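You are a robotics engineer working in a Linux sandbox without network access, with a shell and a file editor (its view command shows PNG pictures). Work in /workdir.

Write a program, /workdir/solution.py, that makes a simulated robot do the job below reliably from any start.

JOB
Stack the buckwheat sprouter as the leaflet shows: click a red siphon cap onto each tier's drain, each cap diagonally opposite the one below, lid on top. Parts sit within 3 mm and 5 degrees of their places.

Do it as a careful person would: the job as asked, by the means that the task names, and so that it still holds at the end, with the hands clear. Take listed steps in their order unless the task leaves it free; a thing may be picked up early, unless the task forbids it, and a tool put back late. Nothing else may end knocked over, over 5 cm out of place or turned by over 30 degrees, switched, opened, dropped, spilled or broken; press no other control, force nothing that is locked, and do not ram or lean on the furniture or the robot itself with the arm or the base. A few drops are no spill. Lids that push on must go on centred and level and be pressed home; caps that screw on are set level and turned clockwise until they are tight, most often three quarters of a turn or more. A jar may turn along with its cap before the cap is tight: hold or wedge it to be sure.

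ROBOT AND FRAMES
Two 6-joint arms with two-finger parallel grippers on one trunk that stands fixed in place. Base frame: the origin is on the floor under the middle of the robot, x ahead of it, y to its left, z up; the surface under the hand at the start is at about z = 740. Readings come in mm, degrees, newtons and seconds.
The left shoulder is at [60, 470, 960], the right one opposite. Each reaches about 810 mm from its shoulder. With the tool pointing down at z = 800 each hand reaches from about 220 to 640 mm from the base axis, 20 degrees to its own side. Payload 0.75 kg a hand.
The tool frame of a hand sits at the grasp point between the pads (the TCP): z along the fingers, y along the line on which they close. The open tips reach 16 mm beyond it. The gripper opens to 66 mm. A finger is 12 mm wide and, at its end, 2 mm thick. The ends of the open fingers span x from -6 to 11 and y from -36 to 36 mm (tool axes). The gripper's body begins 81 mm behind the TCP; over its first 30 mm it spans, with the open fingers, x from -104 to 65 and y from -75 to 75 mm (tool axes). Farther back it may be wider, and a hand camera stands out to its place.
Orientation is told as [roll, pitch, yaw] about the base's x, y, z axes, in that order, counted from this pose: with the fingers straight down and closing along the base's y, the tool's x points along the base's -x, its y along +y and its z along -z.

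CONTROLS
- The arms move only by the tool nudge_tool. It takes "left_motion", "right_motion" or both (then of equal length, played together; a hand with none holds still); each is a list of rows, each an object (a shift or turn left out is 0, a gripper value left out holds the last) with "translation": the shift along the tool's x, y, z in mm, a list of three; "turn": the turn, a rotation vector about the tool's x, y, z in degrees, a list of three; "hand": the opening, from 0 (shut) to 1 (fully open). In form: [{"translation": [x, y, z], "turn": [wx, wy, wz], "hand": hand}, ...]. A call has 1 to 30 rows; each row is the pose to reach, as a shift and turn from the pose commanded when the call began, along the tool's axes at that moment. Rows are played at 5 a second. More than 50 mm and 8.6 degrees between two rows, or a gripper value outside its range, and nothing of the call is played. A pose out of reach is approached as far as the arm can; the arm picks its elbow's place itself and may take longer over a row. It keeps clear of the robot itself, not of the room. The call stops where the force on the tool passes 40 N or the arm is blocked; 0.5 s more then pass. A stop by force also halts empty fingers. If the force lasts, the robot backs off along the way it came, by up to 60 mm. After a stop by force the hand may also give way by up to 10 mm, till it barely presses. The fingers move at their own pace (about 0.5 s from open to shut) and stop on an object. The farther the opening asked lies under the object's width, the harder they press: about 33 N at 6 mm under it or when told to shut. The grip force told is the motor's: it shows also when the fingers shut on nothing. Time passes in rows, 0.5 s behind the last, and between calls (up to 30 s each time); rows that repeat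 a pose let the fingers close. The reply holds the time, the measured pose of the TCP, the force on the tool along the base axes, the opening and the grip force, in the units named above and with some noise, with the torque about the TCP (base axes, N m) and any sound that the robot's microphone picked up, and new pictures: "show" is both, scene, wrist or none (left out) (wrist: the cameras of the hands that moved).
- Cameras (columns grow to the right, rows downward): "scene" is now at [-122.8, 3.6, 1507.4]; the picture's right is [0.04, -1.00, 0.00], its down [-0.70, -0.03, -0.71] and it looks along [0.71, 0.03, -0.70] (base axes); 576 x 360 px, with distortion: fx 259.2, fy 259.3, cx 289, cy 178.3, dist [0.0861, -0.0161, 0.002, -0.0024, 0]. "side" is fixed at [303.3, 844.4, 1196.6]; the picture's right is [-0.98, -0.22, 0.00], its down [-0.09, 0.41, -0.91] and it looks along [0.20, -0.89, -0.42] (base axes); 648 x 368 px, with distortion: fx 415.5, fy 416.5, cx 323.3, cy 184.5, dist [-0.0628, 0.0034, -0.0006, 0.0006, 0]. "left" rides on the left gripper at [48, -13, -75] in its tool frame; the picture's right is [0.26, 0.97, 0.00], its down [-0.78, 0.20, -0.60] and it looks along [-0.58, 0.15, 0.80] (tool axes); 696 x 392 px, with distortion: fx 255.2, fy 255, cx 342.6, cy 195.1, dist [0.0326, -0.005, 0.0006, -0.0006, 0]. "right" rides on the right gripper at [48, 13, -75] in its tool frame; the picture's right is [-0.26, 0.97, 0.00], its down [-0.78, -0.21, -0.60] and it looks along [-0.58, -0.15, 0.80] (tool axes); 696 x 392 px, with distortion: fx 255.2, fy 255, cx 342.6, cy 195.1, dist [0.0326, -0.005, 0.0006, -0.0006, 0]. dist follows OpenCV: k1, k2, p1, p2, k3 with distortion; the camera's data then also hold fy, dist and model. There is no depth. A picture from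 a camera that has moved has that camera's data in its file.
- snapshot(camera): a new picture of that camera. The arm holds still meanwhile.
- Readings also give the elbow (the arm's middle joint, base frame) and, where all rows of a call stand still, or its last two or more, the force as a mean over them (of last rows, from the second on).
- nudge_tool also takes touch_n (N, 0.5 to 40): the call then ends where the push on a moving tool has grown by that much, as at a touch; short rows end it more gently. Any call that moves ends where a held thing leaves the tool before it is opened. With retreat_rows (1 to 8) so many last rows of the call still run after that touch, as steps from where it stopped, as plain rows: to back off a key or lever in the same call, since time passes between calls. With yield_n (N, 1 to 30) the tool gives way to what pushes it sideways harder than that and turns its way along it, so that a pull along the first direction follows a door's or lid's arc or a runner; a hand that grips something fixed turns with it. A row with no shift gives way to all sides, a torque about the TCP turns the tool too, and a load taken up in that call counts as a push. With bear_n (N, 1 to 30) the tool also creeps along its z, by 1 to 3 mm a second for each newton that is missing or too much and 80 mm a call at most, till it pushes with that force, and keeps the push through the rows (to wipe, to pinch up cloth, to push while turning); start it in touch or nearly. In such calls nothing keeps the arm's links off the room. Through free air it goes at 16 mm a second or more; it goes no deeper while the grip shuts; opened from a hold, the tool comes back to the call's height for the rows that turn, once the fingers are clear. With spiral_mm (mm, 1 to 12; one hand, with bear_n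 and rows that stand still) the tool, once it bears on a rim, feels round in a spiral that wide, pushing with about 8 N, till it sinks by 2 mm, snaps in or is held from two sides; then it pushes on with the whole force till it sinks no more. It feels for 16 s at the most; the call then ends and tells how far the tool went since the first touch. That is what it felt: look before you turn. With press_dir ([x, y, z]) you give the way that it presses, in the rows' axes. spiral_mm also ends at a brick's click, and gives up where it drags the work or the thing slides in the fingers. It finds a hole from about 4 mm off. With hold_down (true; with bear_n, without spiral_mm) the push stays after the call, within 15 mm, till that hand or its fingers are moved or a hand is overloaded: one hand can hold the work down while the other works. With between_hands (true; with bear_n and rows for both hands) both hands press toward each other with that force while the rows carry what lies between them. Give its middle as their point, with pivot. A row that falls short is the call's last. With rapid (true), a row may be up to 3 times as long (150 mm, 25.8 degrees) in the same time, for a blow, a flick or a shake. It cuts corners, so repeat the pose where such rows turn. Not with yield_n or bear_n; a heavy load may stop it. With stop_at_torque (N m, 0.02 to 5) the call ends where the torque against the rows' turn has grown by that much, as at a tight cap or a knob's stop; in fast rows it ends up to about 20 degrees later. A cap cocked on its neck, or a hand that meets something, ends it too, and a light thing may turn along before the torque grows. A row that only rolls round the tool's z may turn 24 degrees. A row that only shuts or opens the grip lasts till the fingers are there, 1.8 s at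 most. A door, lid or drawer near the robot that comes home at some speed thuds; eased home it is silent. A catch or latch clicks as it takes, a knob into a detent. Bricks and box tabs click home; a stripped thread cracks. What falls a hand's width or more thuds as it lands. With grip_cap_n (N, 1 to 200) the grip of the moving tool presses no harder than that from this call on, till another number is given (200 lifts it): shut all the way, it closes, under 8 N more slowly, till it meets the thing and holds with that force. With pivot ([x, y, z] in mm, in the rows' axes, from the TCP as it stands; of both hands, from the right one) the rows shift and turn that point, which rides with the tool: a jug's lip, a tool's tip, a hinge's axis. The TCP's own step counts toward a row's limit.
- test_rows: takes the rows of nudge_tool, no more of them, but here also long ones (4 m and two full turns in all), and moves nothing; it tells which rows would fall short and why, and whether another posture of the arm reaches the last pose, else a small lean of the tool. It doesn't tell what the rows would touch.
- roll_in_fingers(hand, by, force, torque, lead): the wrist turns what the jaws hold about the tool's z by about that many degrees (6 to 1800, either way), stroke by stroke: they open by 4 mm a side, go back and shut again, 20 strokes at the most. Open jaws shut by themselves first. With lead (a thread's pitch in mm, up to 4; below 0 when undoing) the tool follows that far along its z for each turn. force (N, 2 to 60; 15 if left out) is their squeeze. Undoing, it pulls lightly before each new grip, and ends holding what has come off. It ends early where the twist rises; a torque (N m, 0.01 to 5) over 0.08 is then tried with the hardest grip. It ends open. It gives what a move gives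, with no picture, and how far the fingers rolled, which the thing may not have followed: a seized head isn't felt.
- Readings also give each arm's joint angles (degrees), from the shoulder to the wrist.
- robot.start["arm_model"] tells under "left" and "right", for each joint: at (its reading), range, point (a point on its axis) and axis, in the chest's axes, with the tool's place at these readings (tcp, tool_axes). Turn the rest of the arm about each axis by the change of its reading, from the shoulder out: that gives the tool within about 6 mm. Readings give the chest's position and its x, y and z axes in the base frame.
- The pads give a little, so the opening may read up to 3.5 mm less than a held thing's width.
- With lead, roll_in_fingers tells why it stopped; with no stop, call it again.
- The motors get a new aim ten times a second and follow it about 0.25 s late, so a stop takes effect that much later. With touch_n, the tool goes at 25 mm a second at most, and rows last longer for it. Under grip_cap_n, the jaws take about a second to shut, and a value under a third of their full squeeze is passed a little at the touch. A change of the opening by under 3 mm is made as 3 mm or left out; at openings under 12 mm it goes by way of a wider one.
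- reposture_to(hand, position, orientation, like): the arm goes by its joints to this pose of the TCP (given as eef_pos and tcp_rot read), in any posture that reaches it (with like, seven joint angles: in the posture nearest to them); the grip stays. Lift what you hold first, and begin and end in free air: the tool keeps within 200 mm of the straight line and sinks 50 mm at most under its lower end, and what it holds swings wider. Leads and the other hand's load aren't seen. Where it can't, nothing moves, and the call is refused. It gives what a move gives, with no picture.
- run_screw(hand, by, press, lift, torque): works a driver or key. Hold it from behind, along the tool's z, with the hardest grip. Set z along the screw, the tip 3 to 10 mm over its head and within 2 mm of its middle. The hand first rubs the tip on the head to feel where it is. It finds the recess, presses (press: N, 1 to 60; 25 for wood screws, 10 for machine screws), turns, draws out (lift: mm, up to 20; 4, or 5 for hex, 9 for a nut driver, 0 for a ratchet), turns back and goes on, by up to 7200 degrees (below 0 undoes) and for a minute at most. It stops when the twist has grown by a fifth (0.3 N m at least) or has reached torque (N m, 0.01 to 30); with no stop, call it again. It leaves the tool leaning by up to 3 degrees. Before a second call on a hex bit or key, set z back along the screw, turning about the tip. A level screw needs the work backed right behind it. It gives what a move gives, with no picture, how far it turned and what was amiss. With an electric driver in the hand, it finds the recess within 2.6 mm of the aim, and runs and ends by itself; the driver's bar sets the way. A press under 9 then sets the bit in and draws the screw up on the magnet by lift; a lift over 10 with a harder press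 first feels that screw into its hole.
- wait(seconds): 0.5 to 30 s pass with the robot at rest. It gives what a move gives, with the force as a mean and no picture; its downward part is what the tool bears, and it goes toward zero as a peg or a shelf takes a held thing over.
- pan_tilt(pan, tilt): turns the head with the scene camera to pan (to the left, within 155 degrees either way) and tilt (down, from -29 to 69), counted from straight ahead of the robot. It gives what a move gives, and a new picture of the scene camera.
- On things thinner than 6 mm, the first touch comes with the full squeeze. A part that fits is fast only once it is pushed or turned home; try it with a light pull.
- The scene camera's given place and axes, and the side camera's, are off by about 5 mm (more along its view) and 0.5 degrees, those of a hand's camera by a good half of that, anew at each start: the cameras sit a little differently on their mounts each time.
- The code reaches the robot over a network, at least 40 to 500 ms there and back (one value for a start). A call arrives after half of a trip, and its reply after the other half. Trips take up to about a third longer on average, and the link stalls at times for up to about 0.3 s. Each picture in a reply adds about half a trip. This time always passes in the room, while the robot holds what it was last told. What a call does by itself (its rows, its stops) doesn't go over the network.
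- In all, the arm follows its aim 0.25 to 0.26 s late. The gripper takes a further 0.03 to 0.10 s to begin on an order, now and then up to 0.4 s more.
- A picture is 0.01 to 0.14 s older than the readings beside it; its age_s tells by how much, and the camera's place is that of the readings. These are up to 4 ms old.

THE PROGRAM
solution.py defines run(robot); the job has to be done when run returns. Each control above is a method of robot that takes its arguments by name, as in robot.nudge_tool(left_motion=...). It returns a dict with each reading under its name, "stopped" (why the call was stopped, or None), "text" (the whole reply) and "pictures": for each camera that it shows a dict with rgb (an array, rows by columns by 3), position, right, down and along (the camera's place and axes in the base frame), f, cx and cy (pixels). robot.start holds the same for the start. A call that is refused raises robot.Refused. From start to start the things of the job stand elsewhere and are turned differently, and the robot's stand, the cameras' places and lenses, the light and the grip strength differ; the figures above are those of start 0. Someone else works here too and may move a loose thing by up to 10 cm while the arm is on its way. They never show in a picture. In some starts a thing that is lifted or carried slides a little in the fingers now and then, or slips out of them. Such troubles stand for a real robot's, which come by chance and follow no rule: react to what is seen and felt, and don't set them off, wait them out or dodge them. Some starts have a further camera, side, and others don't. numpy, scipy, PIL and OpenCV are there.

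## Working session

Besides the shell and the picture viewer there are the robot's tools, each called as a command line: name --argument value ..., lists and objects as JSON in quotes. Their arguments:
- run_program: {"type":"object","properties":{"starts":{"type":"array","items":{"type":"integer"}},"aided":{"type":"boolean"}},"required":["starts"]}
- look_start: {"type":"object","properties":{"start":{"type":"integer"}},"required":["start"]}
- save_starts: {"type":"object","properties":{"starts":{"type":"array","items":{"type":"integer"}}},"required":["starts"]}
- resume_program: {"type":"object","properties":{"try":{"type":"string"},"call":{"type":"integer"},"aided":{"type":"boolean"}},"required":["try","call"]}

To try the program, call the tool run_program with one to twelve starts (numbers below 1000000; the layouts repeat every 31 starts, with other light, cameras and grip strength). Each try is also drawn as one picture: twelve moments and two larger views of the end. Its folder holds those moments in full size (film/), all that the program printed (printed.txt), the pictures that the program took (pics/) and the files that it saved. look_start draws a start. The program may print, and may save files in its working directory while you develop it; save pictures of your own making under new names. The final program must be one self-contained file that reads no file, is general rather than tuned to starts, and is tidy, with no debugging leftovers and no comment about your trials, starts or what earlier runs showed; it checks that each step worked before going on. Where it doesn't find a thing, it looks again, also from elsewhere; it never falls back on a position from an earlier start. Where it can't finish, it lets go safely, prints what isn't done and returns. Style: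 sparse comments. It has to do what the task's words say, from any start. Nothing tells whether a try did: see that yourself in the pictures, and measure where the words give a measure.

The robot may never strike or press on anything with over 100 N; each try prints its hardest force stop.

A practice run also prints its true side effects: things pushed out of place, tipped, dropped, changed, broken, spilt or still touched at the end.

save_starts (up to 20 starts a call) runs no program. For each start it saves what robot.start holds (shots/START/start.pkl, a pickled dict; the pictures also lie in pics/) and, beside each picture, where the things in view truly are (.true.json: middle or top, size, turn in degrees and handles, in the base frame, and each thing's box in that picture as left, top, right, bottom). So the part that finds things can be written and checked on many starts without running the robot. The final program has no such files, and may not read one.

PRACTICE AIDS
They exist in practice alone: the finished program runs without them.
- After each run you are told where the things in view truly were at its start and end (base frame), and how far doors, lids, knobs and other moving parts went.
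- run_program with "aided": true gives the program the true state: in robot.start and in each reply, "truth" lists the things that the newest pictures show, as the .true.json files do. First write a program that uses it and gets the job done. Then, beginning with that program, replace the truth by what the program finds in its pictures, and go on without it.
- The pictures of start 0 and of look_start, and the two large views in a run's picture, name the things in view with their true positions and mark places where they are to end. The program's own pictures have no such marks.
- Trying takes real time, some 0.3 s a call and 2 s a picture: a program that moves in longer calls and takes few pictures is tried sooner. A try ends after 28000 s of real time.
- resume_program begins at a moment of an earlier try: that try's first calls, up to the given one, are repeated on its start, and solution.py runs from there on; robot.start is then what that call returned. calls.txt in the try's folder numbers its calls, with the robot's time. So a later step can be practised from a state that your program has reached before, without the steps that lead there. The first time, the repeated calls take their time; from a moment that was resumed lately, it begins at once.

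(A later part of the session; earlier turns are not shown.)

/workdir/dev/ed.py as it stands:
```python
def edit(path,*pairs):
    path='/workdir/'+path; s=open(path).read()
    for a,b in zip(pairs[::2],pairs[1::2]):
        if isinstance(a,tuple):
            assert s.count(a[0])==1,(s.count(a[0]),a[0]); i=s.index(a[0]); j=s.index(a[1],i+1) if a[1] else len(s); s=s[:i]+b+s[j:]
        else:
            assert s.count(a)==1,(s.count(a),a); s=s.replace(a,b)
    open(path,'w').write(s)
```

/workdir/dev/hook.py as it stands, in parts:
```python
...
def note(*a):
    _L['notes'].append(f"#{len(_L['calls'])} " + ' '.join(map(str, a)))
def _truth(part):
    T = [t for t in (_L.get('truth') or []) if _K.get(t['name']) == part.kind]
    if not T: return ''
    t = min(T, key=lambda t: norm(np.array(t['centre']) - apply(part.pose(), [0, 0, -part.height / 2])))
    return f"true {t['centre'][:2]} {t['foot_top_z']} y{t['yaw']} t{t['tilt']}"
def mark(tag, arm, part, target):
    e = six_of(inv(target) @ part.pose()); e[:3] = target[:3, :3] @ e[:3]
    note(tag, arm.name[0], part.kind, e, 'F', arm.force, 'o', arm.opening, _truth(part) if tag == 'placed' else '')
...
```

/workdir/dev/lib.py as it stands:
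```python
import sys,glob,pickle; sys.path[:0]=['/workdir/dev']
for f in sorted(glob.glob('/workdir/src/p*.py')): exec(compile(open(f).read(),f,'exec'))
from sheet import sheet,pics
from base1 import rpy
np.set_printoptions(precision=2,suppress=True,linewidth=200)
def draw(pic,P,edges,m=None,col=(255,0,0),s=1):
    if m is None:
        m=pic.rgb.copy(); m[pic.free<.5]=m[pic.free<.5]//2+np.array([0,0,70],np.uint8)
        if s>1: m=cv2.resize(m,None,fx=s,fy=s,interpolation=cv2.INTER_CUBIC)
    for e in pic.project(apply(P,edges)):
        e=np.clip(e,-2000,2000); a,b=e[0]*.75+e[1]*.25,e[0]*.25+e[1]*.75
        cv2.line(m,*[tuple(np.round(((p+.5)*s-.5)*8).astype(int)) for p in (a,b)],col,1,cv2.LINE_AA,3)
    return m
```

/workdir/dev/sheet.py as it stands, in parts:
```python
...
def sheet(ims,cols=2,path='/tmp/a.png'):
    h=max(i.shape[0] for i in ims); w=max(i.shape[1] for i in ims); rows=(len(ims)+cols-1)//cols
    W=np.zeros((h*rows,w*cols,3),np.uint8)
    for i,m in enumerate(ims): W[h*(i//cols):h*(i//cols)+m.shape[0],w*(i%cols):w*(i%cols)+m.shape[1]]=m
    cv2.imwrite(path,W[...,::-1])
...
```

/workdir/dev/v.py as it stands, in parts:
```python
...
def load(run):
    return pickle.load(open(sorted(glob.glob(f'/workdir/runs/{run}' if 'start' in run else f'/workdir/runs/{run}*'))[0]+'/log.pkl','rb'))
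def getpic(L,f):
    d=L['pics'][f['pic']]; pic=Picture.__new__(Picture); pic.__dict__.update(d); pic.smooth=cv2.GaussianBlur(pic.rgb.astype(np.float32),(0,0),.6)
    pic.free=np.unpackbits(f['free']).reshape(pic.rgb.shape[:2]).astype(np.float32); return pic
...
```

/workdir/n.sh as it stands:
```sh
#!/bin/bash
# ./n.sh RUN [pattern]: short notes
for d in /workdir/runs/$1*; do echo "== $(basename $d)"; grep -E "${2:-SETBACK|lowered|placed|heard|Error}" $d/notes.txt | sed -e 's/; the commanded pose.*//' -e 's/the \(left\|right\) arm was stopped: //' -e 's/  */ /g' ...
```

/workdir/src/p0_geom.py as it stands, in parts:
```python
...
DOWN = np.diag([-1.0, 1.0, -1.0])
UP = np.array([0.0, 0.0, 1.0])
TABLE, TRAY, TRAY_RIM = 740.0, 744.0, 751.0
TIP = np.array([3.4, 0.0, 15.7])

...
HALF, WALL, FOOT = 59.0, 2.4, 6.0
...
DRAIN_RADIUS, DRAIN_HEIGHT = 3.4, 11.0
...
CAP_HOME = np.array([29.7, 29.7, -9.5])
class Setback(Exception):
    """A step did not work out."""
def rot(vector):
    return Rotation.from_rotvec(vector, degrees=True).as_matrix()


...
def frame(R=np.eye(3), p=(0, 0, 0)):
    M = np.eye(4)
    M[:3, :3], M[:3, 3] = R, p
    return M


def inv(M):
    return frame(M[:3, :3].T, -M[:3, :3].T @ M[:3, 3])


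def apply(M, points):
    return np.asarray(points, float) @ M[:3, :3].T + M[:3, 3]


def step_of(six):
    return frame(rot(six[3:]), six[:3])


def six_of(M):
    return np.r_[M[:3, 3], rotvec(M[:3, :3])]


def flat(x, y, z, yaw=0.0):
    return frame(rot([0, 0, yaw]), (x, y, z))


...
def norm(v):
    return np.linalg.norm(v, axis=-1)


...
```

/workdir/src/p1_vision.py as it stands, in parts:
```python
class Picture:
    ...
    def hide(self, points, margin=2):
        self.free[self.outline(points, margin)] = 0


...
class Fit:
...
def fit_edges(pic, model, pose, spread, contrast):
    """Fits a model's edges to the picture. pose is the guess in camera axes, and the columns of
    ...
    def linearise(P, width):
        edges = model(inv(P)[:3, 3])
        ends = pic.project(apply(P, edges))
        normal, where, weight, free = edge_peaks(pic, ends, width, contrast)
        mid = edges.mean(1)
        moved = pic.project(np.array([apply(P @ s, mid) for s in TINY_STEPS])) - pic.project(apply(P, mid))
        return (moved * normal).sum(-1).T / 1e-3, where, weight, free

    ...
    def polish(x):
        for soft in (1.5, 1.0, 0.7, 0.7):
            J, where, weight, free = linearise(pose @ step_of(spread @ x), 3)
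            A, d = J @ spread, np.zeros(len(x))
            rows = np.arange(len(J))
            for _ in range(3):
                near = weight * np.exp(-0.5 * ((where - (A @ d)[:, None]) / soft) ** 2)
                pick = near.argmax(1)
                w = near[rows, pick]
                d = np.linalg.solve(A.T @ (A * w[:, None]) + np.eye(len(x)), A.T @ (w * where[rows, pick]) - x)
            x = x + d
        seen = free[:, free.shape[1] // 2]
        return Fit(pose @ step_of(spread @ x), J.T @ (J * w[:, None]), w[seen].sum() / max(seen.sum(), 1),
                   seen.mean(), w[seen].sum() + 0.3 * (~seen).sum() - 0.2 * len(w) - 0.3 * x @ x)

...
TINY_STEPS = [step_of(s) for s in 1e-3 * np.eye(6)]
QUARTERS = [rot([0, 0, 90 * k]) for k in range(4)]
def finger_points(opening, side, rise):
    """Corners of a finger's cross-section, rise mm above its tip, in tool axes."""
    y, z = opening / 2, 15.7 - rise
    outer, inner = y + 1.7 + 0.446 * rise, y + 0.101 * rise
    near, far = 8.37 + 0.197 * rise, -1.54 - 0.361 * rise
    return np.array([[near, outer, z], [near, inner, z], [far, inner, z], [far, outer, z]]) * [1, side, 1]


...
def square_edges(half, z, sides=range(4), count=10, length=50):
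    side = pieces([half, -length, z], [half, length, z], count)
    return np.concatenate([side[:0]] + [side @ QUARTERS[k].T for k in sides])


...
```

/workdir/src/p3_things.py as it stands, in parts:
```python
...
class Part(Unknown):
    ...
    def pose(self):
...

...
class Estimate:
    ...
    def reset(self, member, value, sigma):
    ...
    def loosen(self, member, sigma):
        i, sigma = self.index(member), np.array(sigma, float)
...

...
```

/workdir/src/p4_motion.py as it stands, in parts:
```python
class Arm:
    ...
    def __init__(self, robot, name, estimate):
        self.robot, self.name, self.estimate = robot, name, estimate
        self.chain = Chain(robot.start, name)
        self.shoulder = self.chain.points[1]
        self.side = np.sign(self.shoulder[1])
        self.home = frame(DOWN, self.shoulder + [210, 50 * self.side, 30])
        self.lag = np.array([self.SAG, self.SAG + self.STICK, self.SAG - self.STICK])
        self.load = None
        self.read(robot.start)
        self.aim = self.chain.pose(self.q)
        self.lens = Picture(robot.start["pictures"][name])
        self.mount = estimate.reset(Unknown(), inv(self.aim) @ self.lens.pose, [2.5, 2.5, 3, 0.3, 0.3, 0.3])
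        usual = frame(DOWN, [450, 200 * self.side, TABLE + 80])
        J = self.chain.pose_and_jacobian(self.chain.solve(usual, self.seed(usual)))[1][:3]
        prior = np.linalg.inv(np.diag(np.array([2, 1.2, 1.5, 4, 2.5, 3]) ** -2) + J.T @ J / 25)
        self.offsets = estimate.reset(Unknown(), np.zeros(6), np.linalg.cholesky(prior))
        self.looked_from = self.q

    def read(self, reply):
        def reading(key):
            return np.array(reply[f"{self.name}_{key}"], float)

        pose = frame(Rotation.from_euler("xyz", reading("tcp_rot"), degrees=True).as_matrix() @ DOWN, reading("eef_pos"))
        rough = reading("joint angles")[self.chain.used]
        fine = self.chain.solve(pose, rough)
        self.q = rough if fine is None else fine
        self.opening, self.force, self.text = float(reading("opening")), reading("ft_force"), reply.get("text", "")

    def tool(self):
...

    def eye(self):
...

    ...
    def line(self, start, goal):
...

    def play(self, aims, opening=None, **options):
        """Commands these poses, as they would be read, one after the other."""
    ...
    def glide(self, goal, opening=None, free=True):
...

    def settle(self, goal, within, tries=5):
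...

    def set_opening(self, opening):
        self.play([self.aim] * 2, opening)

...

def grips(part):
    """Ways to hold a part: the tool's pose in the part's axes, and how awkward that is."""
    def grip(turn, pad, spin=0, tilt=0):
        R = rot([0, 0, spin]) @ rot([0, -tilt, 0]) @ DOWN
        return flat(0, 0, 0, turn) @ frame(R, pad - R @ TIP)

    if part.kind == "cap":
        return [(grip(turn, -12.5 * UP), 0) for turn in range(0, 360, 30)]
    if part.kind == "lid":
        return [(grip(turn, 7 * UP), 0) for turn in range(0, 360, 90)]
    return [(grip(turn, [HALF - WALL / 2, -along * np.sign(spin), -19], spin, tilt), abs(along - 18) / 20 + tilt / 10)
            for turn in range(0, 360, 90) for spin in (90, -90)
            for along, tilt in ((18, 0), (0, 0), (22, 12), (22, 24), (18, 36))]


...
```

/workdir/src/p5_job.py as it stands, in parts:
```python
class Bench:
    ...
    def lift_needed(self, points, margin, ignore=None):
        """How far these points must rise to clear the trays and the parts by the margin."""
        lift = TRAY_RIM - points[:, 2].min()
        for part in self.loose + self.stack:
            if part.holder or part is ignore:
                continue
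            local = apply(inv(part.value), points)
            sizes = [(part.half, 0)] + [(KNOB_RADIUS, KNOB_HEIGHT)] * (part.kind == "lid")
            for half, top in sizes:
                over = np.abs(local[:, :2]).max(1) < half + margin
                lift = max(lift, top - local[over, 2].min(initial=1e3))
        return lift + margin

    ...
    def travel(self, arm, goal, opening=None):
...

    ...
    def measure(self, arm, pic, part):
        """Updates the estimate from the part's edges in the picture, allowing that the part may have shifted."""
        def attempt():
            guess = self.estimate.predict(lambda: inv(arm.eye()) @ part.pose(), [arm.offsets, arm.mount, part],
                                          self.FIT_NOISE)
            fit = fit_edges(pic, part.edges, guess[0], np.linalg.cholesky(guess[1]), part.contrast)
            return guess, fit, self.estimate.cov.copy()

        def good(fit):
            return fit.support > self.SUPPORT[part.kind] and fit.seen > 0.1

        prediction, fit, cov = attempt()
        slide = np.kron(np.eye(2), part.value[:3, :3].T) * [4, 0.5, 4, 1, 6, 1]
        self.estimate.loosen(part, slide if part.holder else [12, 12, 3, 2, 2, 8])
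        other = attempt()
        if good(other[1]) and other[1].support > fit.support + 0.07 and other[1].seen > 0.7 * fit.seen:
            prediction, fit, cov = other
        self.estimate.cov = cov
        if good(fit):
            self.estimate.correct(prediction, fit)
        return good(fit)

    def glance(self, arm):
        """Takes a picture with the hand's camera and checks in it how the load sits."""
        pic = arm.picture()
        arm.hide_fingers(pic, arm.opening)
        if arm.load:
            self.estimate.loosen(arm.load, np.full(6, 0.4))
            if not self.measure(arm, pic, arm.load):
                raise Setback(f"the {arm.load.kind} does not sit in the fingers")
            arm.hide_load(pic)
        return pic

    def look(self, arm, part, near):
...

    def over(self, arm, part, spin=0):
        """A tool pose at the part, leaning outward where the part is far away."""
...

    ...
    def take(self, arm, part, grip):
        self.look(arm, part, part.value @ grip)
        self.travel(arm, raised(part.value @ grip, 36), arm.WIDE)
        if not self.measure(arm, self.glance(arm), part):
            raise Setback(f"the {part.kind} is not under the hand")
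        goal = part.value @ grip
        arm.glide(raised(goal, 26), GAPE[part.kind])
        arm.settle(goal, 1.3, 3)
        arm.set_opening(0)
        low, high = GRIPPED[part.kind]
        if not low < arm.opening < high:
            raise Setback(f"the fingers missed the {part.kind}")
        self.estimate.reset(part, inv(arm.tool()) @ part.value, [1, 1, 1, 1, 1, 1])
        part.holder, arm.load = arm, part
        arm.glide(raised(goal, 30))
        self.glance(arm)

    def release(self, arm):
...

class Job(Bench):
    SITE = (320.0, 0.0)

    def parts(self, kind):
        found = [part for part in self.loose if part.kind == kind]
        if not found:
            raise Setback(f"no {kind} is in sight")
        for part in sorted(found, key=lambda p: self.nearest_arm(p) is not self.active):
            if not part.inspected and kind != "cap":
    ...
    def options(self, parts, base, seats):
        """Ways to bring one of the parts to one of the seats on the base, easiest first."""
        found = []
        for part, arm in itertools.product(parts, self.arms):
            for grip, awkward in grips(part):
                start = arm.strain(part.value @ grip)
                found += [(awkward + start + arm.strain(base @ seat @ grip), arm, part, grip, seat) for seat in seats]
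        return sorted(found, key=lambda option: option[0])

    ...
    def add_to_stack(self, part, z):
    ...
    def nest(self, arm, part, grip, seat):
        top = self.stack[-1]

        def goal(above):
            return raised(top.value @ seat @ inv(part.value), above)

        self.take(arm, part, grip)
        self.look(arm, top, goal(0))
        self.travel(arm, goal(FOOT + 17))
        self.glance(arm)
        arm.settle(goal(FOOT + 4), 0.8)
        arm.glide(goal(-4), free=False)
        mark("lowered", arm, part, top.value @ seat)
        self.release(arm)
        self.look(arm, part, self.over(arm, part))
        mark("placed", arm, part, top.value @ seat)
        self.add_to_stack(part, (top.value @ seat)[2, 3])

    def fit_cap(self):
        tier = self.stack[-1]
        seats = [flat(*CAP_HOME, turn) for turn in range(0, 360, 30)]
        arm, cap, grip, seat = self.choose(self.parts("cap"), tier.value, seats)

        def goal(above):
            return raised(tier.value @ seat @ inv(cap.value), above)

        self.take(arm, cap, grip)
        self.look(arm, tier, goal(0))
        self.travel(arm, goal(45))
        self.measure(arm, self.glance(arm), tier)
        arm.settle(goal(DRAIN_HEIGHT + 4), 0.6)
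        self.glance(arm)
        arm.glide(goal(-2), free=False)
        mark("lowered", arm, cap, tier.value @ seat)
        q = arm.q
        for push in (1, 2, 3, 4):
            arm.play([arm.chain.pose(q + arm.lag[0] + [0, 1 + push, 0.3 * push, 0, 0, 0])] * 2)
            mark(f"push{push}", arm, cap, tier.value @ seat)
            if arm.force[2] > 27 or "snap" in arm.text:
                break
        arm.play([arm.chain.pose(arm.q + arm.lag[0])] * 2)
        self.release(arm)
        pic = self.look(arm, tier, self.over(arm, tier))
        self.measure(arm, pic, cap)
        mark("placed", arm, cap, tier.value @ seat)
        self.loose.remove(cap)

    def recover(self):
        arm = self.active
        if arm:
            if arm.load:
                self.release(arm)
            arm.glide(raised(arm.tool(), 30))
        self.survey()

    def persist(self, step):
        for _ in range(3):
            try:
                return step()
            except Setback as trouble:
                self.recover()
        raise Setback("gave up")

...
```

run_program --starts '[0,1,2,5]' --aided true

```text
start 0: the program ran to its end; ended at 435 s after 198 calls; force stops 0; side effects: none; picture: runs/013_start0/film.png
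truly, at the start (base frame, mm): sprouting tier middle [482.0, 260.0, 763.0], turned -1.0 degrees; sprouting tier middle [627.0, 283.0, 763.0], turned -91.0 degrees; sprouting tier middle [593.0, -298.0, 763.0], turned 168.0 degrees; sprouter lid middle [453.0, -257.0, 760.0], turned -102.0 degrees; sprouter drip basin middle [483.0, -30.0, 758.0], turned -3.0 degrees; siphon cap middle [454.0, 391.0, 753.0], turned -91.0 degrees; siphon cap middle [509.0, 390.0, 753.0], turned -91.0 degrees; siphon cap middle [428.0, -370.0, 753.0], turned -102.0 degrees; sprouter fittings tray middle [513.0, -311.0, 745.0], turned -102.0 degrees; sprouter parts tray middle [552.0, 304.0, 745.0], turned -91.0 degrees
truly, at the end (base frame, mm): sprouting tier middle [314.0, 2.0, 789.0], turned -90.0 degrees; sprouting tier middle [627.0, 285.0, 763.0], turned -92.0 degrees; sprouting tier middle [593.0, -298.0, 763.0], turned 168.0 degrees; sprouter lid middle [453.0, -257.0, 760.0], turned -102.0 degrees; sprouter drip basin middle [314.0, 2.0, 758.0], turned 0.0 degrees; siphon cap middle [454.0, 391.0, 753.0], turned -91.0 degrees; siphon cap middle [509.0, 390.0, 753.0], turned -91.0 degrees; siphon cap middle [343.0, -28.0, 789.0], turned -48.0 degrees; brown gift box lid flap middle [315.0, -589.0, 741.0], turned to 0.0 degrees (shut 90.0, open 0.0); brown gift box left lid wing middle [215.0, -682.0, 741.0], turned to 0.0 degrees (shut 90.0, open 0.0); brown gift box lid middle [315.0, -685.0, 741.0], turned to 0.0 degrees (shut 90.0, open 0.0); brown gift box right lid wing middle [416.0, -682.0, 741.0], turned to 0.0 degrees (shut 90.0, open 0.0); brown gift box back wall middle [315.0, -786.0, 741.0], turned to -0.0 degrees (shut 90.0, open 0.0); brown gift box left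 back ear middle [205.0, -786.0, 741.0], turned to 0.0 degrees (shut 90.0, open 0.0); granola bar middle [510.0, -720.0, 748.0], turned -87.0 degrees; brown gift box right back ear middle [426.0, -786.0, 741.0], turned to 0.0 degrees (shut 90.0, open 0.0)
truly, parts that move: brown gift box lid flap turns from 90 (shut) to 0 (open) degrees: 0 at the start, 0 to 0 on the way, 0 at the end; brown gift box lid turns from 90 (shut) to 0 (open) degrees: 0 at the start, 0 to 0 on the way, 0 at the end; brown gift box left lid wing turns from 90 (shut) to 0 (open) degrees: 0 at the start, 0 to 0 on the way, 0 at the end; brown gift box right lid wing turns from 90 (shut) to 0 (open) degrees: 0 at the start, 0 to 0 on the way, 0 at the end; brown gift box back wall turns from 90 (shut) to 0 (open) degrees: -0 at the start, -0 to -0 on the way, -0 at the end; brown gift box left back ear turns from 90 (shut) to 0 (open) degrees: 0 at the start, 0 to 0 on the way, 0 at the end; brown gift box right back ear turns from 90 (shut) to 0 (open) degrees: 0 at the start, 0 to 0 on the way, 0 at the end
EXC st
    raise Setback("gave up")
<run_path>.Setback: gave up

start 1: the program ran to its end; ended at 271 s after 121 calls; force stops 0; side effects: none; picture: runs/013_start1/film.png
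truly, at the start (base frame, mm): sprouting tier middle [466.0, 230.0, 763.0], turned -6.0 degrees; sprouting tier middle [613.0, 239.0, 763.0], turned -96.0 degrees; sprouting tier middle [614.0, -256.0, 763.0], turned 180.0 degrees; sprouter lid middle [469.0, -245.0, 760.0], turned -90.0 degrees; sprouter drip basin middle [528.0, -13.0, 758.0], turned -135.0 degrees; siphon cap middle [451.0, 363.0, 753.0], turned -96.0 degrees; siphon cap middle [505.0, 357.0, 753.0], turned -96.0 degrees; siphon cap middle [469.0, -360.0, 753.0], turned -90.0 degrees; sprouter parts tray middle [541.0, 267.0, 745.0], turned -96.0 degrees; sprouter fittings tray middle [539.0, -286.0, 745.0], turned -90.0 degrees
truly, at the end (base frame, mm): sprouting tier middle [465.0, 225.0, 763.0], turned -7.0 degrees; sprouting tier middle [613.0, 239.0, 763.0], turned -96.0 degrees; sprouting tier middle [614.0, -256.0, 763.0], turned 180.0 degrees; sprouter lid middle [469.0, -245.0, 760.0], turned -90.0 degrees; sprouter drip basin middle [322.0, -2.0, 758.0], turned -90.0 degrees; siphon cap middle [451.0, 363.0, 753.0], turned -96.0 degrees; siphon cap middle [505.0, 357.0, 753.0], turned -96.0 degrees; siphon cap middle [469.0, -360.0, 753.0], turned -90.0 degrees; brown gift box lid flap middle [315.0, -639.0, 741.0], turned to 0.0 degrees (shut 90.0, open 0.0); brown gift box left lid wing middle [215.0, -732.0, 741.0], turned to 0.0 degrees (shut 90.0, open 0.0); brown gift box lid middle [315.0, -735.0, 741.0], turned to 0.0 degrees (shut 90.0, open 0.0); brown gift box right lid wing middle [416.0, -732.0, 741.0], turned to 0.0 degrees (shut 90.0, open 0.0); brown gift box back wall middle [315.0, -836.0, 741.0], turned to -0.0 degrees (shut 90.0, open 0.0); brown gift box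 left back ear middle [205.0, -836.0, 741.0], turned to 0.0 degrees (shut 90.0, open 0.0); granola bar middle [510.0, -770.0, 748.0], turned -87.0 degrees; brown gift box right back ear middle [426.0, -836.0, 741.0], turned to 0.0 degrees (shut 90.0, open 0.0)
truly, parts that move: brown gift box lid flap turns from 90 (shut) to 0 (open) degrees: 0 at the start, 0 to 0 on the way, 0 at the end; brown gift box lid turns from 90 (shut) to 0 (open) degrees: 0 at the start, 0 to 0 on the way, 0 at the end; brown gift box left lid wing turns from 90 (shut) to 0 (open) degrees: 0 at the start, 0 to 0 on the way, 0 at the end; brown gift box right lid wing turns from 90 (shut) to 0 (open) degrees: 0 at the start, 0 to 0 on the way, 0 at the end; brown gift box back wall turns from 90 (shut) to 0 (open) degrees: -0 at the start, -0 to -0 on the way, -0 at the end; brown gift box left back ear turns from 90 (shut) to 0 (open) degrees: 0 at the start, 0 to 0 on the way, 0 at the end; brown gift box right back ear turns from 90 (shut) to 0 (open) degrees: 0 at the start, 0 to 0 on the way, 0 at the end
EXC st
    raise Setback("gave up")
<run_path>.Setback: gave up

start 2: the program ran to its end; ended at 283 s after 116 calls; force stops 0; side effects: none; picture: runs/013_start2/film.png
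truly, at the start (base frame, mm): sprouting tier middle [485.0, 218.0, 763.0], turned -1.0 degrees; sprouting tier middle [631.0, 241.0, 763.0], turned -91.0 degrees; sprouting tier middle [607.0, -311.0, 763.0], turned 174.0 degrees; sprouter lid middle [464.0, -285.0, 760.0], turned -96.0 degrees; sprouter drip basin middle [510.0, -77.0, 758.0], turned -28.0 degrees; siphon cap middle [457.0, 348.0, 753.0], turned -91.0 degrees; siphon cap middle [512.0, 348.0, 753.0], turned -91.0 degrees; siphon cap middle [451.0, -399.0, 753.0], turned -96.0 degrees; sprouter parts tray middle [556.0, 262.0, 745.0], turned -91.0 degrees; sprouter fittings tray middle [529.0, -332.0, 745.0], turned -96.0 degrees
truly, at the end (base frame, mm): sprouting tier middle [222.0, 20.0, 789.0], turned -90.0 degrees; sprouting tier middle [334.0, 6.0, 789.0], turned 90.0 degrees; sprouting tier middle [606.0, -313.0, 763.0], turned 173.0 degrees; sprouter lid middle [464.0, -285.0, 760.0], turned -96.0 degrees; sprouter drip basin middle [334.0, 6.0, 758.0], turned 0.0 degrees; siphon cap middle [457.0, 348.0, 753.0], turned -91.0 degrees; siphon cap middle [512.0, 348.0, 753.0], turned -91.0 degrees; siphon cap middle [451.0, -399.0, 753.0], turned -96.0 degrees; brown gift box lid flap middle [315.0, -639.0, 741.0], turned to 0.0 degrees (shut 90.0, open 0.0); brown gift box left lid wing middle [215.0, -732.0, 741.0], turned to 0.0 degrees (shut 90.0, open 0.0); brown gift box lid middle [315.0, -735.0, 741.0], turned to 0.0 degrees (shut 90.0, open 0.0); brown gift box right lid wing middle [416.0, -732.0, 741.0], turned to 0.0 degrees (shut 90.0, open 0.0); brown gift box back wall middle [315.0, -836.0, 741.0], turned to -0.0 degrees (shut 90.0, open 0.0); brown gift box left back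 ear middle [205.0, -836.0, 741.0], turned to 0.0 degrees (shut 90.0, open 0.0); sprouter fittings tray middle [529.0, -332.0, 745.0], turned -96.0 degrees; granola bar middle [510.0, -770.0, 748.0], turned -87.0 degrees
truly, parts that move: brown gift box lid flap turns from 90 (shut) to 0 (open) degrees: 0 at the start, 0 to 0 on the way, 0 at the end; brown gift box left lid wing turns from 90 (shut) to 0 (open) degrees: 0 at the start, 0 to 0 on the way, 0 at the end; brown gift box lid turns from 90 (shut) to 0 (open) degrees: 0 at the start, 0 to 0 on the way, 0 at the end; brown gift box right lid wing turns from 90 (shut) to 0 (open) degrees: 0 at the start, 0 to 0 on the way, 0 at the end; brown gift box back wall turns from 90 (shut) to 0 (open) degrees: -0 at the start, -0 to -0 on the way, -0 at the end; brown gift box right back ear turns from 90 (shut) to 0 (open) degrees: 0 at the start, 0 to 0 on the way, 0 at the end; brown gift box left back ear turns from 90 (shut) to 0 (open) degrees: 0 at the start, 0 to 0 on the way, 0 at the end
EXC st
    raise Setback("gave up")
<run_path>.Setback: gave up

start 5: the program ran to its end; ended at 557 s after 284 calls; force stops 0; side effects: none; picture: runs/013_start5/film.png
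truly, at the start (base frame, mm): sprouting tier middle [486.0, 184.0, 763.0], turned 2.0 degrees; sprouting tier middle [630.0, 213.0, 763.0], turned -88.0 degrees; sprouting tier middle [594.0, -356.0, 763.0], turned -179.0 degrees; sprouter lid middle [449.0, -349.0, 760.0], turned -89.0 degrees; sprouter drip basin middle [594.0, -41.0, 758.0], turned -133.0 degrees; siphon cap middle [452.0, 313.0, 753.0], turned -88.0 degrees; siphon cap middle [507.0, 315.0, 753.0], turned -88.0 degrees; siphon cap middle [451.0, -464.0, 753.0], turned -89.0 degrees; sprouter parts tray middle [554.0, 231.0, 745.0], turned -88.0 degrees; sprouter fittings tray middle [520.0, -388.0, 745.0], turned -89.0 degrees
truly, at the end (base frame, mm): sprouting tier middle [318.0, -14.0, 792.0], turned -1.0 degrees; sprouting tier middle [319.0, -10.0, 856.0], turned -1.0 degrees; sprouting tier middle [318.0, -12.0, 824.0], turned 179.0 degrees; sprouter lid middle [320.0, -7.0, 886.0], turned -1.0 degrees; sprouter drip basin middle [318.0, -2.0, 758.0], turned -90.0 degrees; siphon cap middle [348.0, 15.0, 790.0], turned -124.0 degrees; siphon cap middle [349.0, 20.0, 854.0], turned -122.0 degrees; siphon cap middle [296.0, -29.0, 823.0], turned -31.0 degrees; brown gift box lid flap middle [315.0, -689.0, 741.0], turned to 0.0 degrees (shut 90.0, open 0.0); brown gift box left lid wing middle [215.0, -782.0, 741.0], turned to 0.0 degrees (shut 90.0, open 0.0); brown gift box lid middle [315.0, -785.0, 741.0], turned to 0.0 degrees (shut 90.0, open 0.0); sprouter fittings tray middle [520.0, -388.0, 745.0], turned -89.0 degrees; brown gift box right lid wing middle [415.0, -782.0, 741.0], turned to 0.0 degrees (shut 90.0, open 0.0); brown gift box back wall middle [315.0, -886.0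, 741.0], turned to -0.0 degrees (shut 90.0, open 0.0); brown gift box left back ear middle [205.0, -886.0, 741.0], turned to 0.0 degrees (shut 90.0, open 0.0)
truly, parts that move: brown gift box lid flap turns from 90 (shut) to 0 (open) degrees: 0 at the start, 0 to 0 on the way, 0 at the end; brown gift box lid turns from 90 (shut) to 0 (open) degrees: 0 at the start, 0 to 0 on the way, 0 at the end; brown gift box left lid wing turns from 90 (shut) to 0 (open) degrees: 0 at the start, 0 to 0 on the way, 0 at the end; brown gift box right lid wing turns from 90 (shut) to 0 (open) degrees: 0 at the start, 0 to 0 on the way, 0 at the end; brown gift box back wall turns from 90 (shut) to 0 (open) degrees: -0 at the start, -0 to -0 on the way, -0 at the end; brown gift box left back ear turns from 90 (shut) to 0 (open) degrees: 0 at the start, 0 to 0 on the way, 0 at the end; brown gift box right back ear turns from 90 (shut) to 0 (open) degrees: 0 at the start, 0 to 0 on the way, 0 at the end
```

```bash
cd /workdir; ./n.sh 013
```

```text
== 013_start0
#64 SETBACK the tier does not sit in the fingers
#98 lowered l tier [ 0. -0.6 0.9 0. -0.3 0.2] F [-0.1 -2.1 0.4] o 2.2 
#102 placed l tier [ 0.5 -0.9 -0.7 -0.5 0.1 0.1] F [ 1.5 -4.1 -0.7] o 65.5 true [312.0, 3.0] [770.0, 808.0] y-90.0 t0
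#125 | heard: snap
#125 lowered r cap [ 0.6 0.2 -0.5 -0.1 0. 0. ] F [2. 2.7 0.8] o 14.7 
#134 placed r cap [ 3.9 2.4 -3.4 -0.6 -0.1 0.3] F [ 0.2 0.5 -0.7] o 66.0 true [343.0, -28.0] [779.0, 798.0] y-48.0 t0
#148 SETBACK the tier does not sit in the fingers
#169 SETBACK the tier does not sit in the fingers
#192 SETBACK the tier does not sit in the fingers
#198 SETBACK gave up
== 013_start1
#64 SETBACK the tier does not sit in the fingers
#90 SETBACK the tier does not sit in the fingers
#115 SETBACK the tier does not sit in the fingers
#121 SETBACK gave up
== 013_start2
#63 SETBACK stopped in row 29 (left hand): the arm was blocked
#91 SETBACK the tier does not sit in the fingers
#110 SETBACK the tier does not sit in the fingers
#116 SETBACK gave up
== 013_start5
#65 SETBACK stopped in row 7 (left hand): the held thing left the tool
#105 lowered l tier [ 0.9 -2.9 5.1 -0.9 -0.4 0.2] F [ 0.4 -0.7 10.7] o 2.2 
#109 placed l tier [ 2.6 -7.4 2.7 -3.3 0.5 -0.3] F [-1.3 1.5 -1.2] o 66.0 true [318.0, -13.0] [770.0, 815.0] y0.0 t3
#131 lowered l cap [ 0.4 -1.2 2. -0. -0.2 0.1] F [-5.5 8.7 2.7] o 15.0 
#133 | heard: snap
#138 placed l cap [ 4.3 -3.2 -3.8 0.3 -1.1 0.5] F [ 2.1 -2.2 -0.1] o 66.0 true [349.0, 17.0] [780.0, 801.0] y-123.0 t3
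#161 lowered r tier [ 0.1 0.1 1.3 -0.4 0.1 -0.1] F [-0.8 0.5 3.5] o 2.2 
#165 placed r tier [ 0.3 1.7 -0.5 0.3 0.5 -0.2] F [-0.6 1. 0.2] o 66.0 true [318.0, -9.0] [802.0, 847.0] y180.0 t3
#187 lowered r cap [ 2. 4. 8.8 0. -1.7 0.1] F [-2.1 -2.9 3.8] o 15.0 
#196 placed r cap [10. 15.5 -5.6 -1.5 -1.1 0.6] F [ 0.5 -1.1 -0.4] o 65.5 true [293.0, -30.0] [812.0, 834.0] y-30.0 t93
#219 lowered l tier [-0.2 -2.6 3. -0.8 -0.4 -0.1] F [ 2.5 -7.9 9.2] o 2.2 
#223 placed l tier [ 1.2 -1.5 0.3 -1.6 -0.1 -0.4] F [-1. 0.4 -1.4] o 66.0 true [317.0, -11.0] [834.0, 879.0] y-1.0 t3
#246 lowered l cap [ 0.8 -3. 0.4 0. 0. 0. ] F [ 2.6 -5. 5.5] o 15.0 
#249 | heard: snap
#254 placed l cap [ 2.7 -3.1 -3.8 0.5 -0. 0.5] F [ 0.8 -0.9 0.6] o 66.0 true [350.0, 18.0] [844.0, 865.0] y-122.0 t3
#277 lowered r lid [ 0.9 1.2 2.7 -0.3 -0.4 -0. ] F [-0.9 -1. 5.6] o 22.0 
#281 placed r lid [-0.1 -0.3 3.9 -0.8 0.2 -0.5] F [-2.8 -5. -1.9] o 66.0 true [320.0, -7.0] [866.0, 906.0] y-1.0 t3
```

```bash
cd /workdir; for s in 0 1 2; do grep -B1 "does not sit" runs/013_start$s/notes.txt | grep fit; done; sed -n '1,60p' runs/013_start5/notes.txt | awk -F'[# ]' '$2<110' | cut -c1-150; tail -3 runs/013_start5/notes.txt
```

```text
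#64   fit38 white sup 0.48 seen 0.10 chi 1.0 [ 0.7 -1.  -0.  -0.2 -0.1  0.1]
#148   fit84 white sup 0.46 seen 0.06 chi 1.2 [-0.7  1.1 -0.1  0.1  0.   0.4]
#169   fit94 white sup 0.40 seen 0.10 chi 0.5 [-0.1 -0.  -0.4 -0.3 -0.2  0.2]
#192   fit104 white sup 0.47 seen 0.07 chi 0.6 [ 0.2  0.3  0.4  0.4  0.2 -0.1]
#64   fit38 white sup 0.68 seen 0.06 chi 1.1 [ 0.5  0.  -1.   0.6  0.4  0.2]
#90   fit50 white sup 0.64 seen 0.06 chi 1.2 [-0.   0.4 -1.1  0.7  0.4  0.4]
#115   fit62 white sup 0.64 seen 0.05 chi 1.0 [-0.7  0.9  0.2  0.2  0.1 -0.1]
#91   fit55 white sup 0.31 seen 0.26 chi 0.9 [-0.4  0.   3.   0.6 -1.7 -0.1]
#110   fit62 white sup 0.56 seen 0.06 chi 0.6 [-0.  -0.1 -0.6  0.2 -0.1 -0.3]
#2 SURVEY
#6   fit0 dark sup 0.84 seen 1.00 chi 1.1 [-0.8  1.   1.8  0.2  0.1  0.1]
#8   fit1 white sup 0.57 seen 0.80 chi 1.2 [-6.7 -6.3  1.2 -2.7  1.   1.9]
#10   fit3 white sup 0.65 seen 1.00 chi 1.7 [ 2.   1.6 -0.6  0.1  1.6  0.1]
#12   fit5 white sup 0.63 seen 0.86 chi 1.6 [-0.4 -0.7  0.5  0.5  0.3  0.1]
#14   fit7 white sup 0.60 seen 0.84 chi 0.5 [ 0.  -0.3 -0.2 -0.  -0.1 -0.1]
#16   fit9 white sup 0.66 seen 0.81 chi 0.7 [-3.3 -4.7  0.1  0.1  0.2  0.7]
#22   fit11 dark sup 0.92 seen 1.00 chi 1.9 [-1.4 -2.5  4.5  0.   0.1 -0. ]
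#24   fit12 green sup 0.82 seen 0.89 chi 1.5 [ 1.8 -8.1  0.7 -3.1  0.1  6.3]
#26   fit14 green sup 0.83 seen 0.84 chi 1.2 [-2.6  0.1 -0.2  0.2  0.2 -0. ]
#28   fit16 green sup 0.63 seen 1.00 chi 1.9 [ 0.2  2.4  0.4 -0.6 -0.  -0.2]
#30   fit18 green sup 0.80 seen 0.81 chi 0.9 [ 0.3 -0.2  0.4  0.1  0.2  0.1]
#32   fit20 white sup 0.51 seen 0.86 chi 0.6 [-6.3 -2.1  0.9  0.1 -0.   0.2]
#32 FETCH_BASIN
#34   fit22 green sup 0.39 seen 0.85 chi 0.6 [-5.5  0.8 -0.2  0.2  0.1 -0. ]
#34 choose right basin [595.  -38.1 776. ] from [  43.6  656.8 -187.1    1.3  -23.9    3. ] to [  65.6  488.4 -187.2    9.9  -21.8   24.4]
#36   fit24 green sup 0.38 seen 0.83 chi 0.8 [ 0.7  0.2  0.3  0.   0.1 -0. ]
#38   fit26 green sup 0.34 seen 0.82 chi 1.0 [ 0.2 -0.4 -0.1  0.2  0.1  0.1]
#45   fit28 green sup 0.27 seen 0.30 chi 1.2 [0.9 0.1 0.  0.9 0.6 0.2]
#45   fit29 green sup 0.36 seen 0.30 chi 0.7 [ 0.1 -0.4  0.9  0.2 -3.6 -0.2]
#47   fit30 green sup 0.26 seen 0.30 chi 0.3 [-0.2 -0.   0.4  0.3 -0.2  0.1]
#47   fit31 green sup 0.34 seen 0.30 chi 1.0 [ 1.3  0.1 -2.   0.2  4.8  0.2]
#48 RELEASE
#52   fit32 green sup 0.48 seen 0.98 chi 1.0 [ 1.5  1.1 -3.  -0.3 -0.1  0.3]
#52 STACK_TIER
#52 choose left tier [489.8 188.6 782.2] from [ -35.9  458.6 -181.     0.    -0.   -52.2] to [ -66.2  497.5 -155.3    0.     0.   -23.7]
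#57   fit34 white sup 0.61 seen 0.84 chi 0.4 [ 0.1 -0.2  0.1  0.1 -0.  -0. ]
#59   fit36 white sup 0.55 seen 0.79 chi 1.3 [ 0.5 -0.1 -0.1  0.   0.3  0.1]
#64   fit38 white sup 0.46 seen 0.31 chi 0.9 [-0.8 -0.4  0.   0.   0.5 -0. ]
#65   | stopped in row 7 (left hand): the held thing left the tool; the commanded pose is now the measured one
#65 SETBACK the left arm was stopped: stopped in row 7 (left hand): the held thing left the tool; the commanded pose is now the measured one
#65 RELEASE
#68 SURVEY
#72 STACK_TIER
#75   fit40 white sup 0.63 seen 0.81 chi 0.5 [-2.8 -4.5 -0.2  0.1  0.   0.9]
#80   fit42 white sup 0.51 seen 0.86 chi 1.1 [-6.  -3.6  1.7 -0.   0.3  0.1]
#84   fit44 white sup 0.57 seen 1.00 chi 2.3 [-2.4 -4.4  5.9 -0.1 -0.1  0.4]
#84 choose left tier [439.7 130.1 785.7] from [ -45.6  459.2 -177.5   -0.     0.   -41.6] to [ -66.2  497.3 -155.4    0.     0.   -23.7]
#86   fit46 white sup 0.56 seen 0.85 chi 1.5 [ 1.1  1.2  0.6  0.   0.  -0. ]
#88   fit48 white sup 0.53 seen 0.80 chi 3.5 [-1.5 -0.7  1.2 -0.1  0.1  0.1]
#95   fit50 white sup 0.45 seen 0.33 chi 0.5 [-0.1  0.   0.3  0.2 -0.5  0.2]
#97   fit52 white sup 0.39 seen 0.33 chi 0.4 [ 0.1  0.  -0.1 -0.   0.2  0. ]
#97   fit53 white sup 0.47 seen 0.33 chi 2.0 [-0.7  2.2  0.9 10.1 -0.1  0.1]
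#97   fit54 green sup 0.59 seen 0.96 chi 1.8 [ 3.6 -3.6 -2.6 -0.  -0.2  0.8]
#99   fit56 white sup 0.40 seen 0.33 chi 0.6 [-0.1 -0.1 -0.2 -0.2  0.2 -0. ]
#99   fit57 white sup 0.48 seen 0.33 chi 0.8 [-0.3  1.  -1.   3.6 -0.1  0.1]
#105 lowered l tier [ 0.9 -2.9  5.1 -0.9 -0.4  0.2] F [ 0.4 -0.7 10.7] o 2.2 
#105 RELEASE
#109   fit58 white sup 0.63 seen 1.00 chi 2.3 [ 2.  -6.3 -2.1 -2.6  0.9 -0.4]
#109 placed l tier [ 2.6 -7.4  2.7 -3.3  0.5 -0.3] F [-1.3  1.5 -1.2] o 66.0 true [318.0, -13.0] [770.0, 815.0] y0.0 t3
#109 FIT_CAP
#109 choose left cap [454.  322.  763.5] from [ -20.7  424.2 -193.2    0.     0.    -9.3] to [ -56.9  531.8 -158.7   -0.1   -0.1   -3.1]
#284 left offsets [ 1.9  0.6 -0.5 -4.9  0.3  1.2] mount [ 50.2 -13.4 -76.4] lag [[0.2, -0.29, 0.01, 0.2, 0.14, 0.09], [-0.13, -2.66, -0.66, -0.17, -0.31, -0.12]]
#284 right offsets [-1.2 -0.5  1.1  4.4 -2.9  2.8] mount [ 49.3  15.1 -78.9] lag [[0.16, -0.11, 0.08, 0.11, 0.37, 0.18], [-0.18, -2.64, -1.01, -0.13, -0.18, -0.18]]
#284 cpu 17
```

```bash
cd /workdir/dev; python3 - <<'E'
from v import *
ims=[]
for run,ids in (('013_start5',(50,53)),('013_start1',(38,)),('013_start0',(84,))):
    L=load(run)
    for i in ids: f=L['fits'][i]; ims.append(draw(getpic(L,f),f['pose'],f['edges'],None,(255,0,255)))
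sheet(ims)
E
```

```text
(no output)
```

View /tmp/a.png

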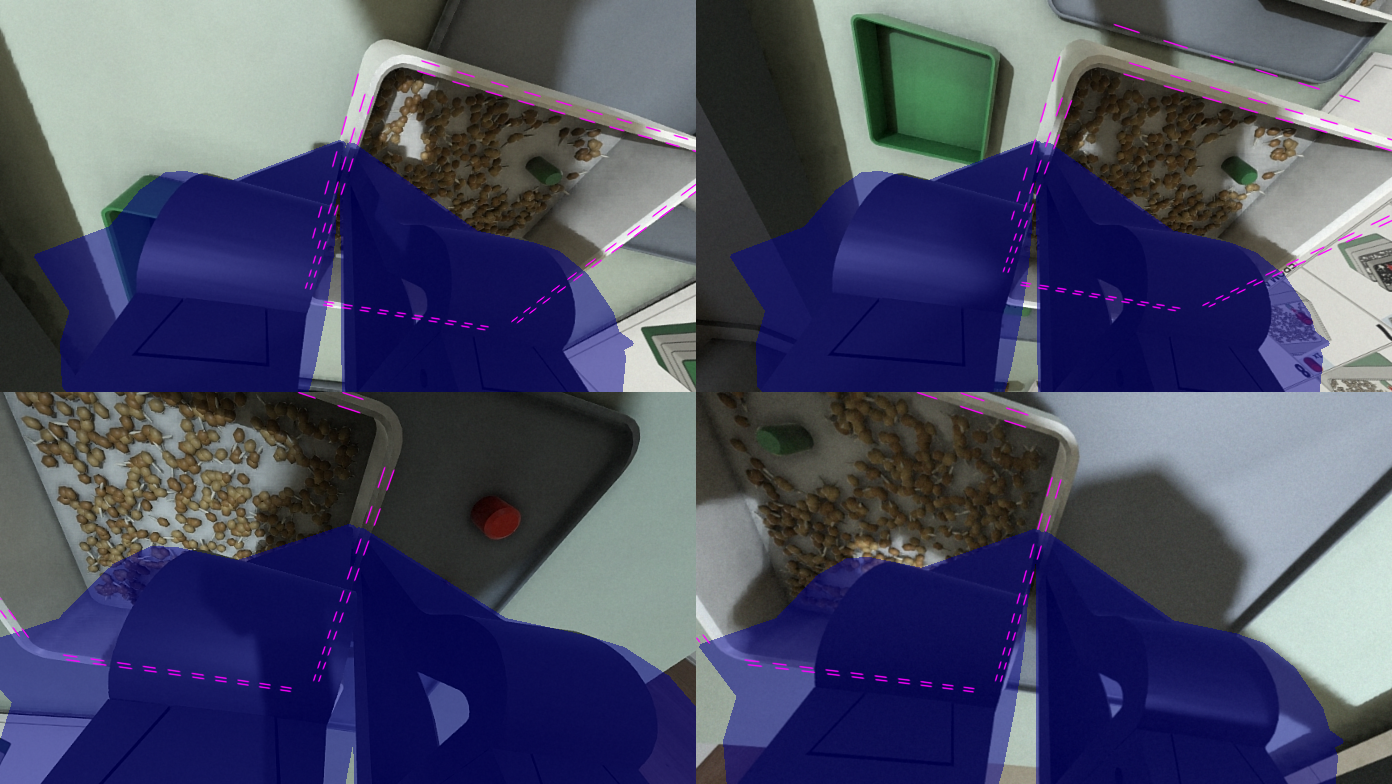

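```bash
cd /workdir/dev; python3 - <<'E'
from ed import edit
edit('src/p0_geom.py','TIP = np.array','PLINTH_FRONT, PLINTH_TOP = 172.0, 835.0\nTIP = np.array')
edit('src/p1_vision.py','y + 1.7 + 0.446 * rise, y','y + 1.7 + 0.446 * min(rise, 55), y',
'''        for soft in (1.5, 1.0, 0.7, 0.7):
            J, where, weight, free = linearise(pose @ step_of(spread @ x), 3)
''','''        for pixels in (1.5, 1.0, 0.65, 0.65):
            J, where, weight, free = linearise(pose @ step_of(spread @ x), 3)
            soft = np.hypot(pixels, 0.25 * norm(J[:, :3]))[:, None]
''',
'''        seen = free[:, free.shape[1] // 2]
''','''        seen = free[:, free.shape[1] // 2]
''')
edit('src/p4_motion.py',
('def grips(part)','GAPE ='),'''def grips(part, side):
    """Ways to hold a part: the tool's pose in the part's axes, and how awkward that is."""
    def grip(turn, pad, spin=0, tilt=0):
        R = rot([0, 0, spin]) @ rot([0, -tilt, 0]) @ DOWN
        return flat(0, 0, 0, turn) @ frame(R, pad - R @ TIP)

    if part.kind == "cap":
        return [(grip(turn, -12.5 * UP), 0) for turn in range(0, 360, 30)]
    if part.kind == "lid":
        return [(grip(turn, 7 * UP), 0) for turn in range(0, 360, 90)]
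    # The camera sits off centre and sees a held box well on one side of the fingers only.
    return [(grip(turn, [HALF - WALL / 2, -along * way, -19], 90 * way, tilt),
             abs(along - 15) / 20 + abs(tilt) / 10 + (way != side) * (8 if part.kind == "tier" else 1))
            for turn in range(0, 360, 90) for way in (1, -1)
            for along, tilt in ((15, 0), (0, 0), (22, 12), (22, 24), (18, 36), (0, -12), (0, -24))]


def in_hand(relation, sigma):
    """Turns a play in the fingers, given in tool axes, into steps in the held part's axes."""
    pad = inv(relation) @ frame(p=TIP - [0, 0, 6])
    return np.array([six_of(pad @ step @ inv(pad)) / 1e-3 for step in TINY_STEPS]).T * sigma


''',
'''        self.opening, self.force, self.text = float(reading("opening")), reading("ft_force"), reply.get("text", "")
''','''        self.opening, self.force = float(reading("opening")), reading("ft_force")
        heard = [line for line in reply.get("text", "").splitlines() if line.startswith("heard")]
        self.clicked |= any("snap" in line or "click" in line for line in heard)
''',
'        self.load = None\n','        self.load, self.clicked = None, False\n',
'''    def set_opening(''','''    def press(self, force, travel):
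        """Pushes straight down, harder and harder, till a click, the force or the travel; then eases off."""
        q, lowest = self.q, self.tool()[2, 3] - travel
        for bend in np.arange(1, 7, 0.6):
            if self.clicked or self.force[2] > force or self.tool()[2, 3] < lowest:
                break
            self.play([self.chain.pose(q + self.lag[0] + [0, 1 + bend, 0.3 * bend, 0, 0, 0])])
        self.play([self.chain.pose(self.q + self.lag[0])] * 2)

    def set_opening(''')
edit('src/p5_job.py',
'''        lift = TRAY_RIM - points[:, 2].min()
''','''        x, _, z = points.T
        lift = (np.where(x < PLINTH_FRONT + margin, PLINTH_TOP, TRAY_RIM) - z).max()
''',
'''        slide = np.kron(np.eye(2), part.value[:3, :3].T) * [4, 0.5, 4, 1, 6, 1]
        self.estimate.loosen(part, slide if part.holder else [12, 12, 3, 2, 2, 8])
''','''        self.estimate.loosen(part, in_hand(part.value, [4, 0, 4, 0, 5, 0]) if part.holder else [12, 12, 4, 3, 3, 8])
''',
'other[1].support > fit.support + 0.07','other[1].support > 1.3 * fit.support',
'fit.seen > 0.1','fit.seen > 0.04',
'self.estimate.loosen(arm.load, np.full(6, 0.4))','self.estimate.loosen(arm.load, in_hand(arm.load.value, [0.4, 0.1, 0.4, 0.3, 0.4, 0.2]))',
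'in grips(part):','in grips(part, arm.side):',
'''        self.estimate.reset(part, inv(arm.tool()) @ part.value, [1, 1, 1, 1, 1, 1])
''','''        # The pads centre the part and line it up; only its place along them is left open.
        relation = step_of(six_of(inv(arm.tool()) @ goal) * [1, 0, 1, 0, 1, 0]) @ inv(grip)
        self.estimate.reset(part, relation, in_hand(relation, [1, 0.4, 1, 0.7, 0.8, 0.5]))
''',
('        self.take(arm, part, grip)\n        self.look(arm, top','    def fit_cap'),'''        self.take(arm, part, grip)
        for _ in range(4):
            self.look(arm, top, goal(0))
            self.travel(arm, goal(FOOT + 17))
            self.glance(arm)
            arm.settle(goal(FOOT + 4), 0.8)
            arm.glide(goal(-5), free=False)
            mark("lowered", arm, part, top.value @ seat)
            if arm.tool()[2, 3] < goal(3.5)[2, 3]:
                break
        self.release(arm)
        self.look(arm, part, self.over(arm, part))
        mark("placed", arm, part, top.value @ seat)
        z = (top.value @ seat)[2, 3]
        if np.ptp(apply(part.value, square_edges(HALF, 0))[..., 2]) > 3.5 or abs(part.value[2, 3] - z) > 3:
            raise Setback(f"the {part.kind} does not sit down in the stack")
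        self.add_to_stack(part, z)

''',
('        self.take(arm, cap, grip)\n','    def recover'),'''        self.take(arm, cap, grip)
        arm.clicked = False
        for _ in range(6):
            self.look(arm, tier, goal(0))
            self.travel(arm, goal(45))
            self.measure(arm, self.glance(arm), tier)
            arm.settle(goal(DRAIN_HEIGHT + 4), 0.6)
            arm.glide(goal(-1), free=False)
            mark("lowered", arm, cap, tier.value @ seat)
            if arm.clicked or arm.tool()[2, 3] < goal(6.5)[2, 3]:
                break
        else:
            raise Setback("the cap does not find the drain")
        arm.press(28, arm.tool()[2, 3] - goal(-2)[2, 3])
        mark("lowered2", arm, cap, tier.value @ seat)
        self.release(arm)
        self.loose.remove(cap)
        pic = self.look(arm, tier, self.over(arm, tier))
        note("placed cap", cap_height(pic, inv(arm.eye()) @ tier.value), _truth(cap))

''',
'''class Job(Bench):''','''def cap_height(pic, view):
    """How far above its home a cap stands on the tier's drain, or None where there is none."""
    for quarter in QUARTERS:
        if quarter[:, 0] @ inv(view)[:3, 3] > HALF:
            wall = np.array(list(itertools.product([HALF], (-HALF, HALF), (0, -30))))
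            pic.hide(apply(view, wall @ quarter.T), 4)
    cap, home = Part("cap"), view @ frame(p=CAP_HOME)
    fit = fit_edges(pic, cap.edges, home, np.diag([0.3, 0.3, 4, 0.5, 0.5, 0]), cap.contrast)
    return (inv(home) @ fit.pose)[2, 3] if fit.support > 0.35 else None


class Job(Bench):''',
'for _ in range(3):\n            try','for _ in range(4):\n            try')
from lib import *
for side in (1,-1):
    g=min(grips(Part('tier'),side),key=lambda g:g[1]); print(side,inv(g[0])[:3,3])
E
cd ..; ./mk.sh dev
```

```text
1 [-11.6  57.8  -3.3]
-1 [-11.6 -57.8  -3.3]
```

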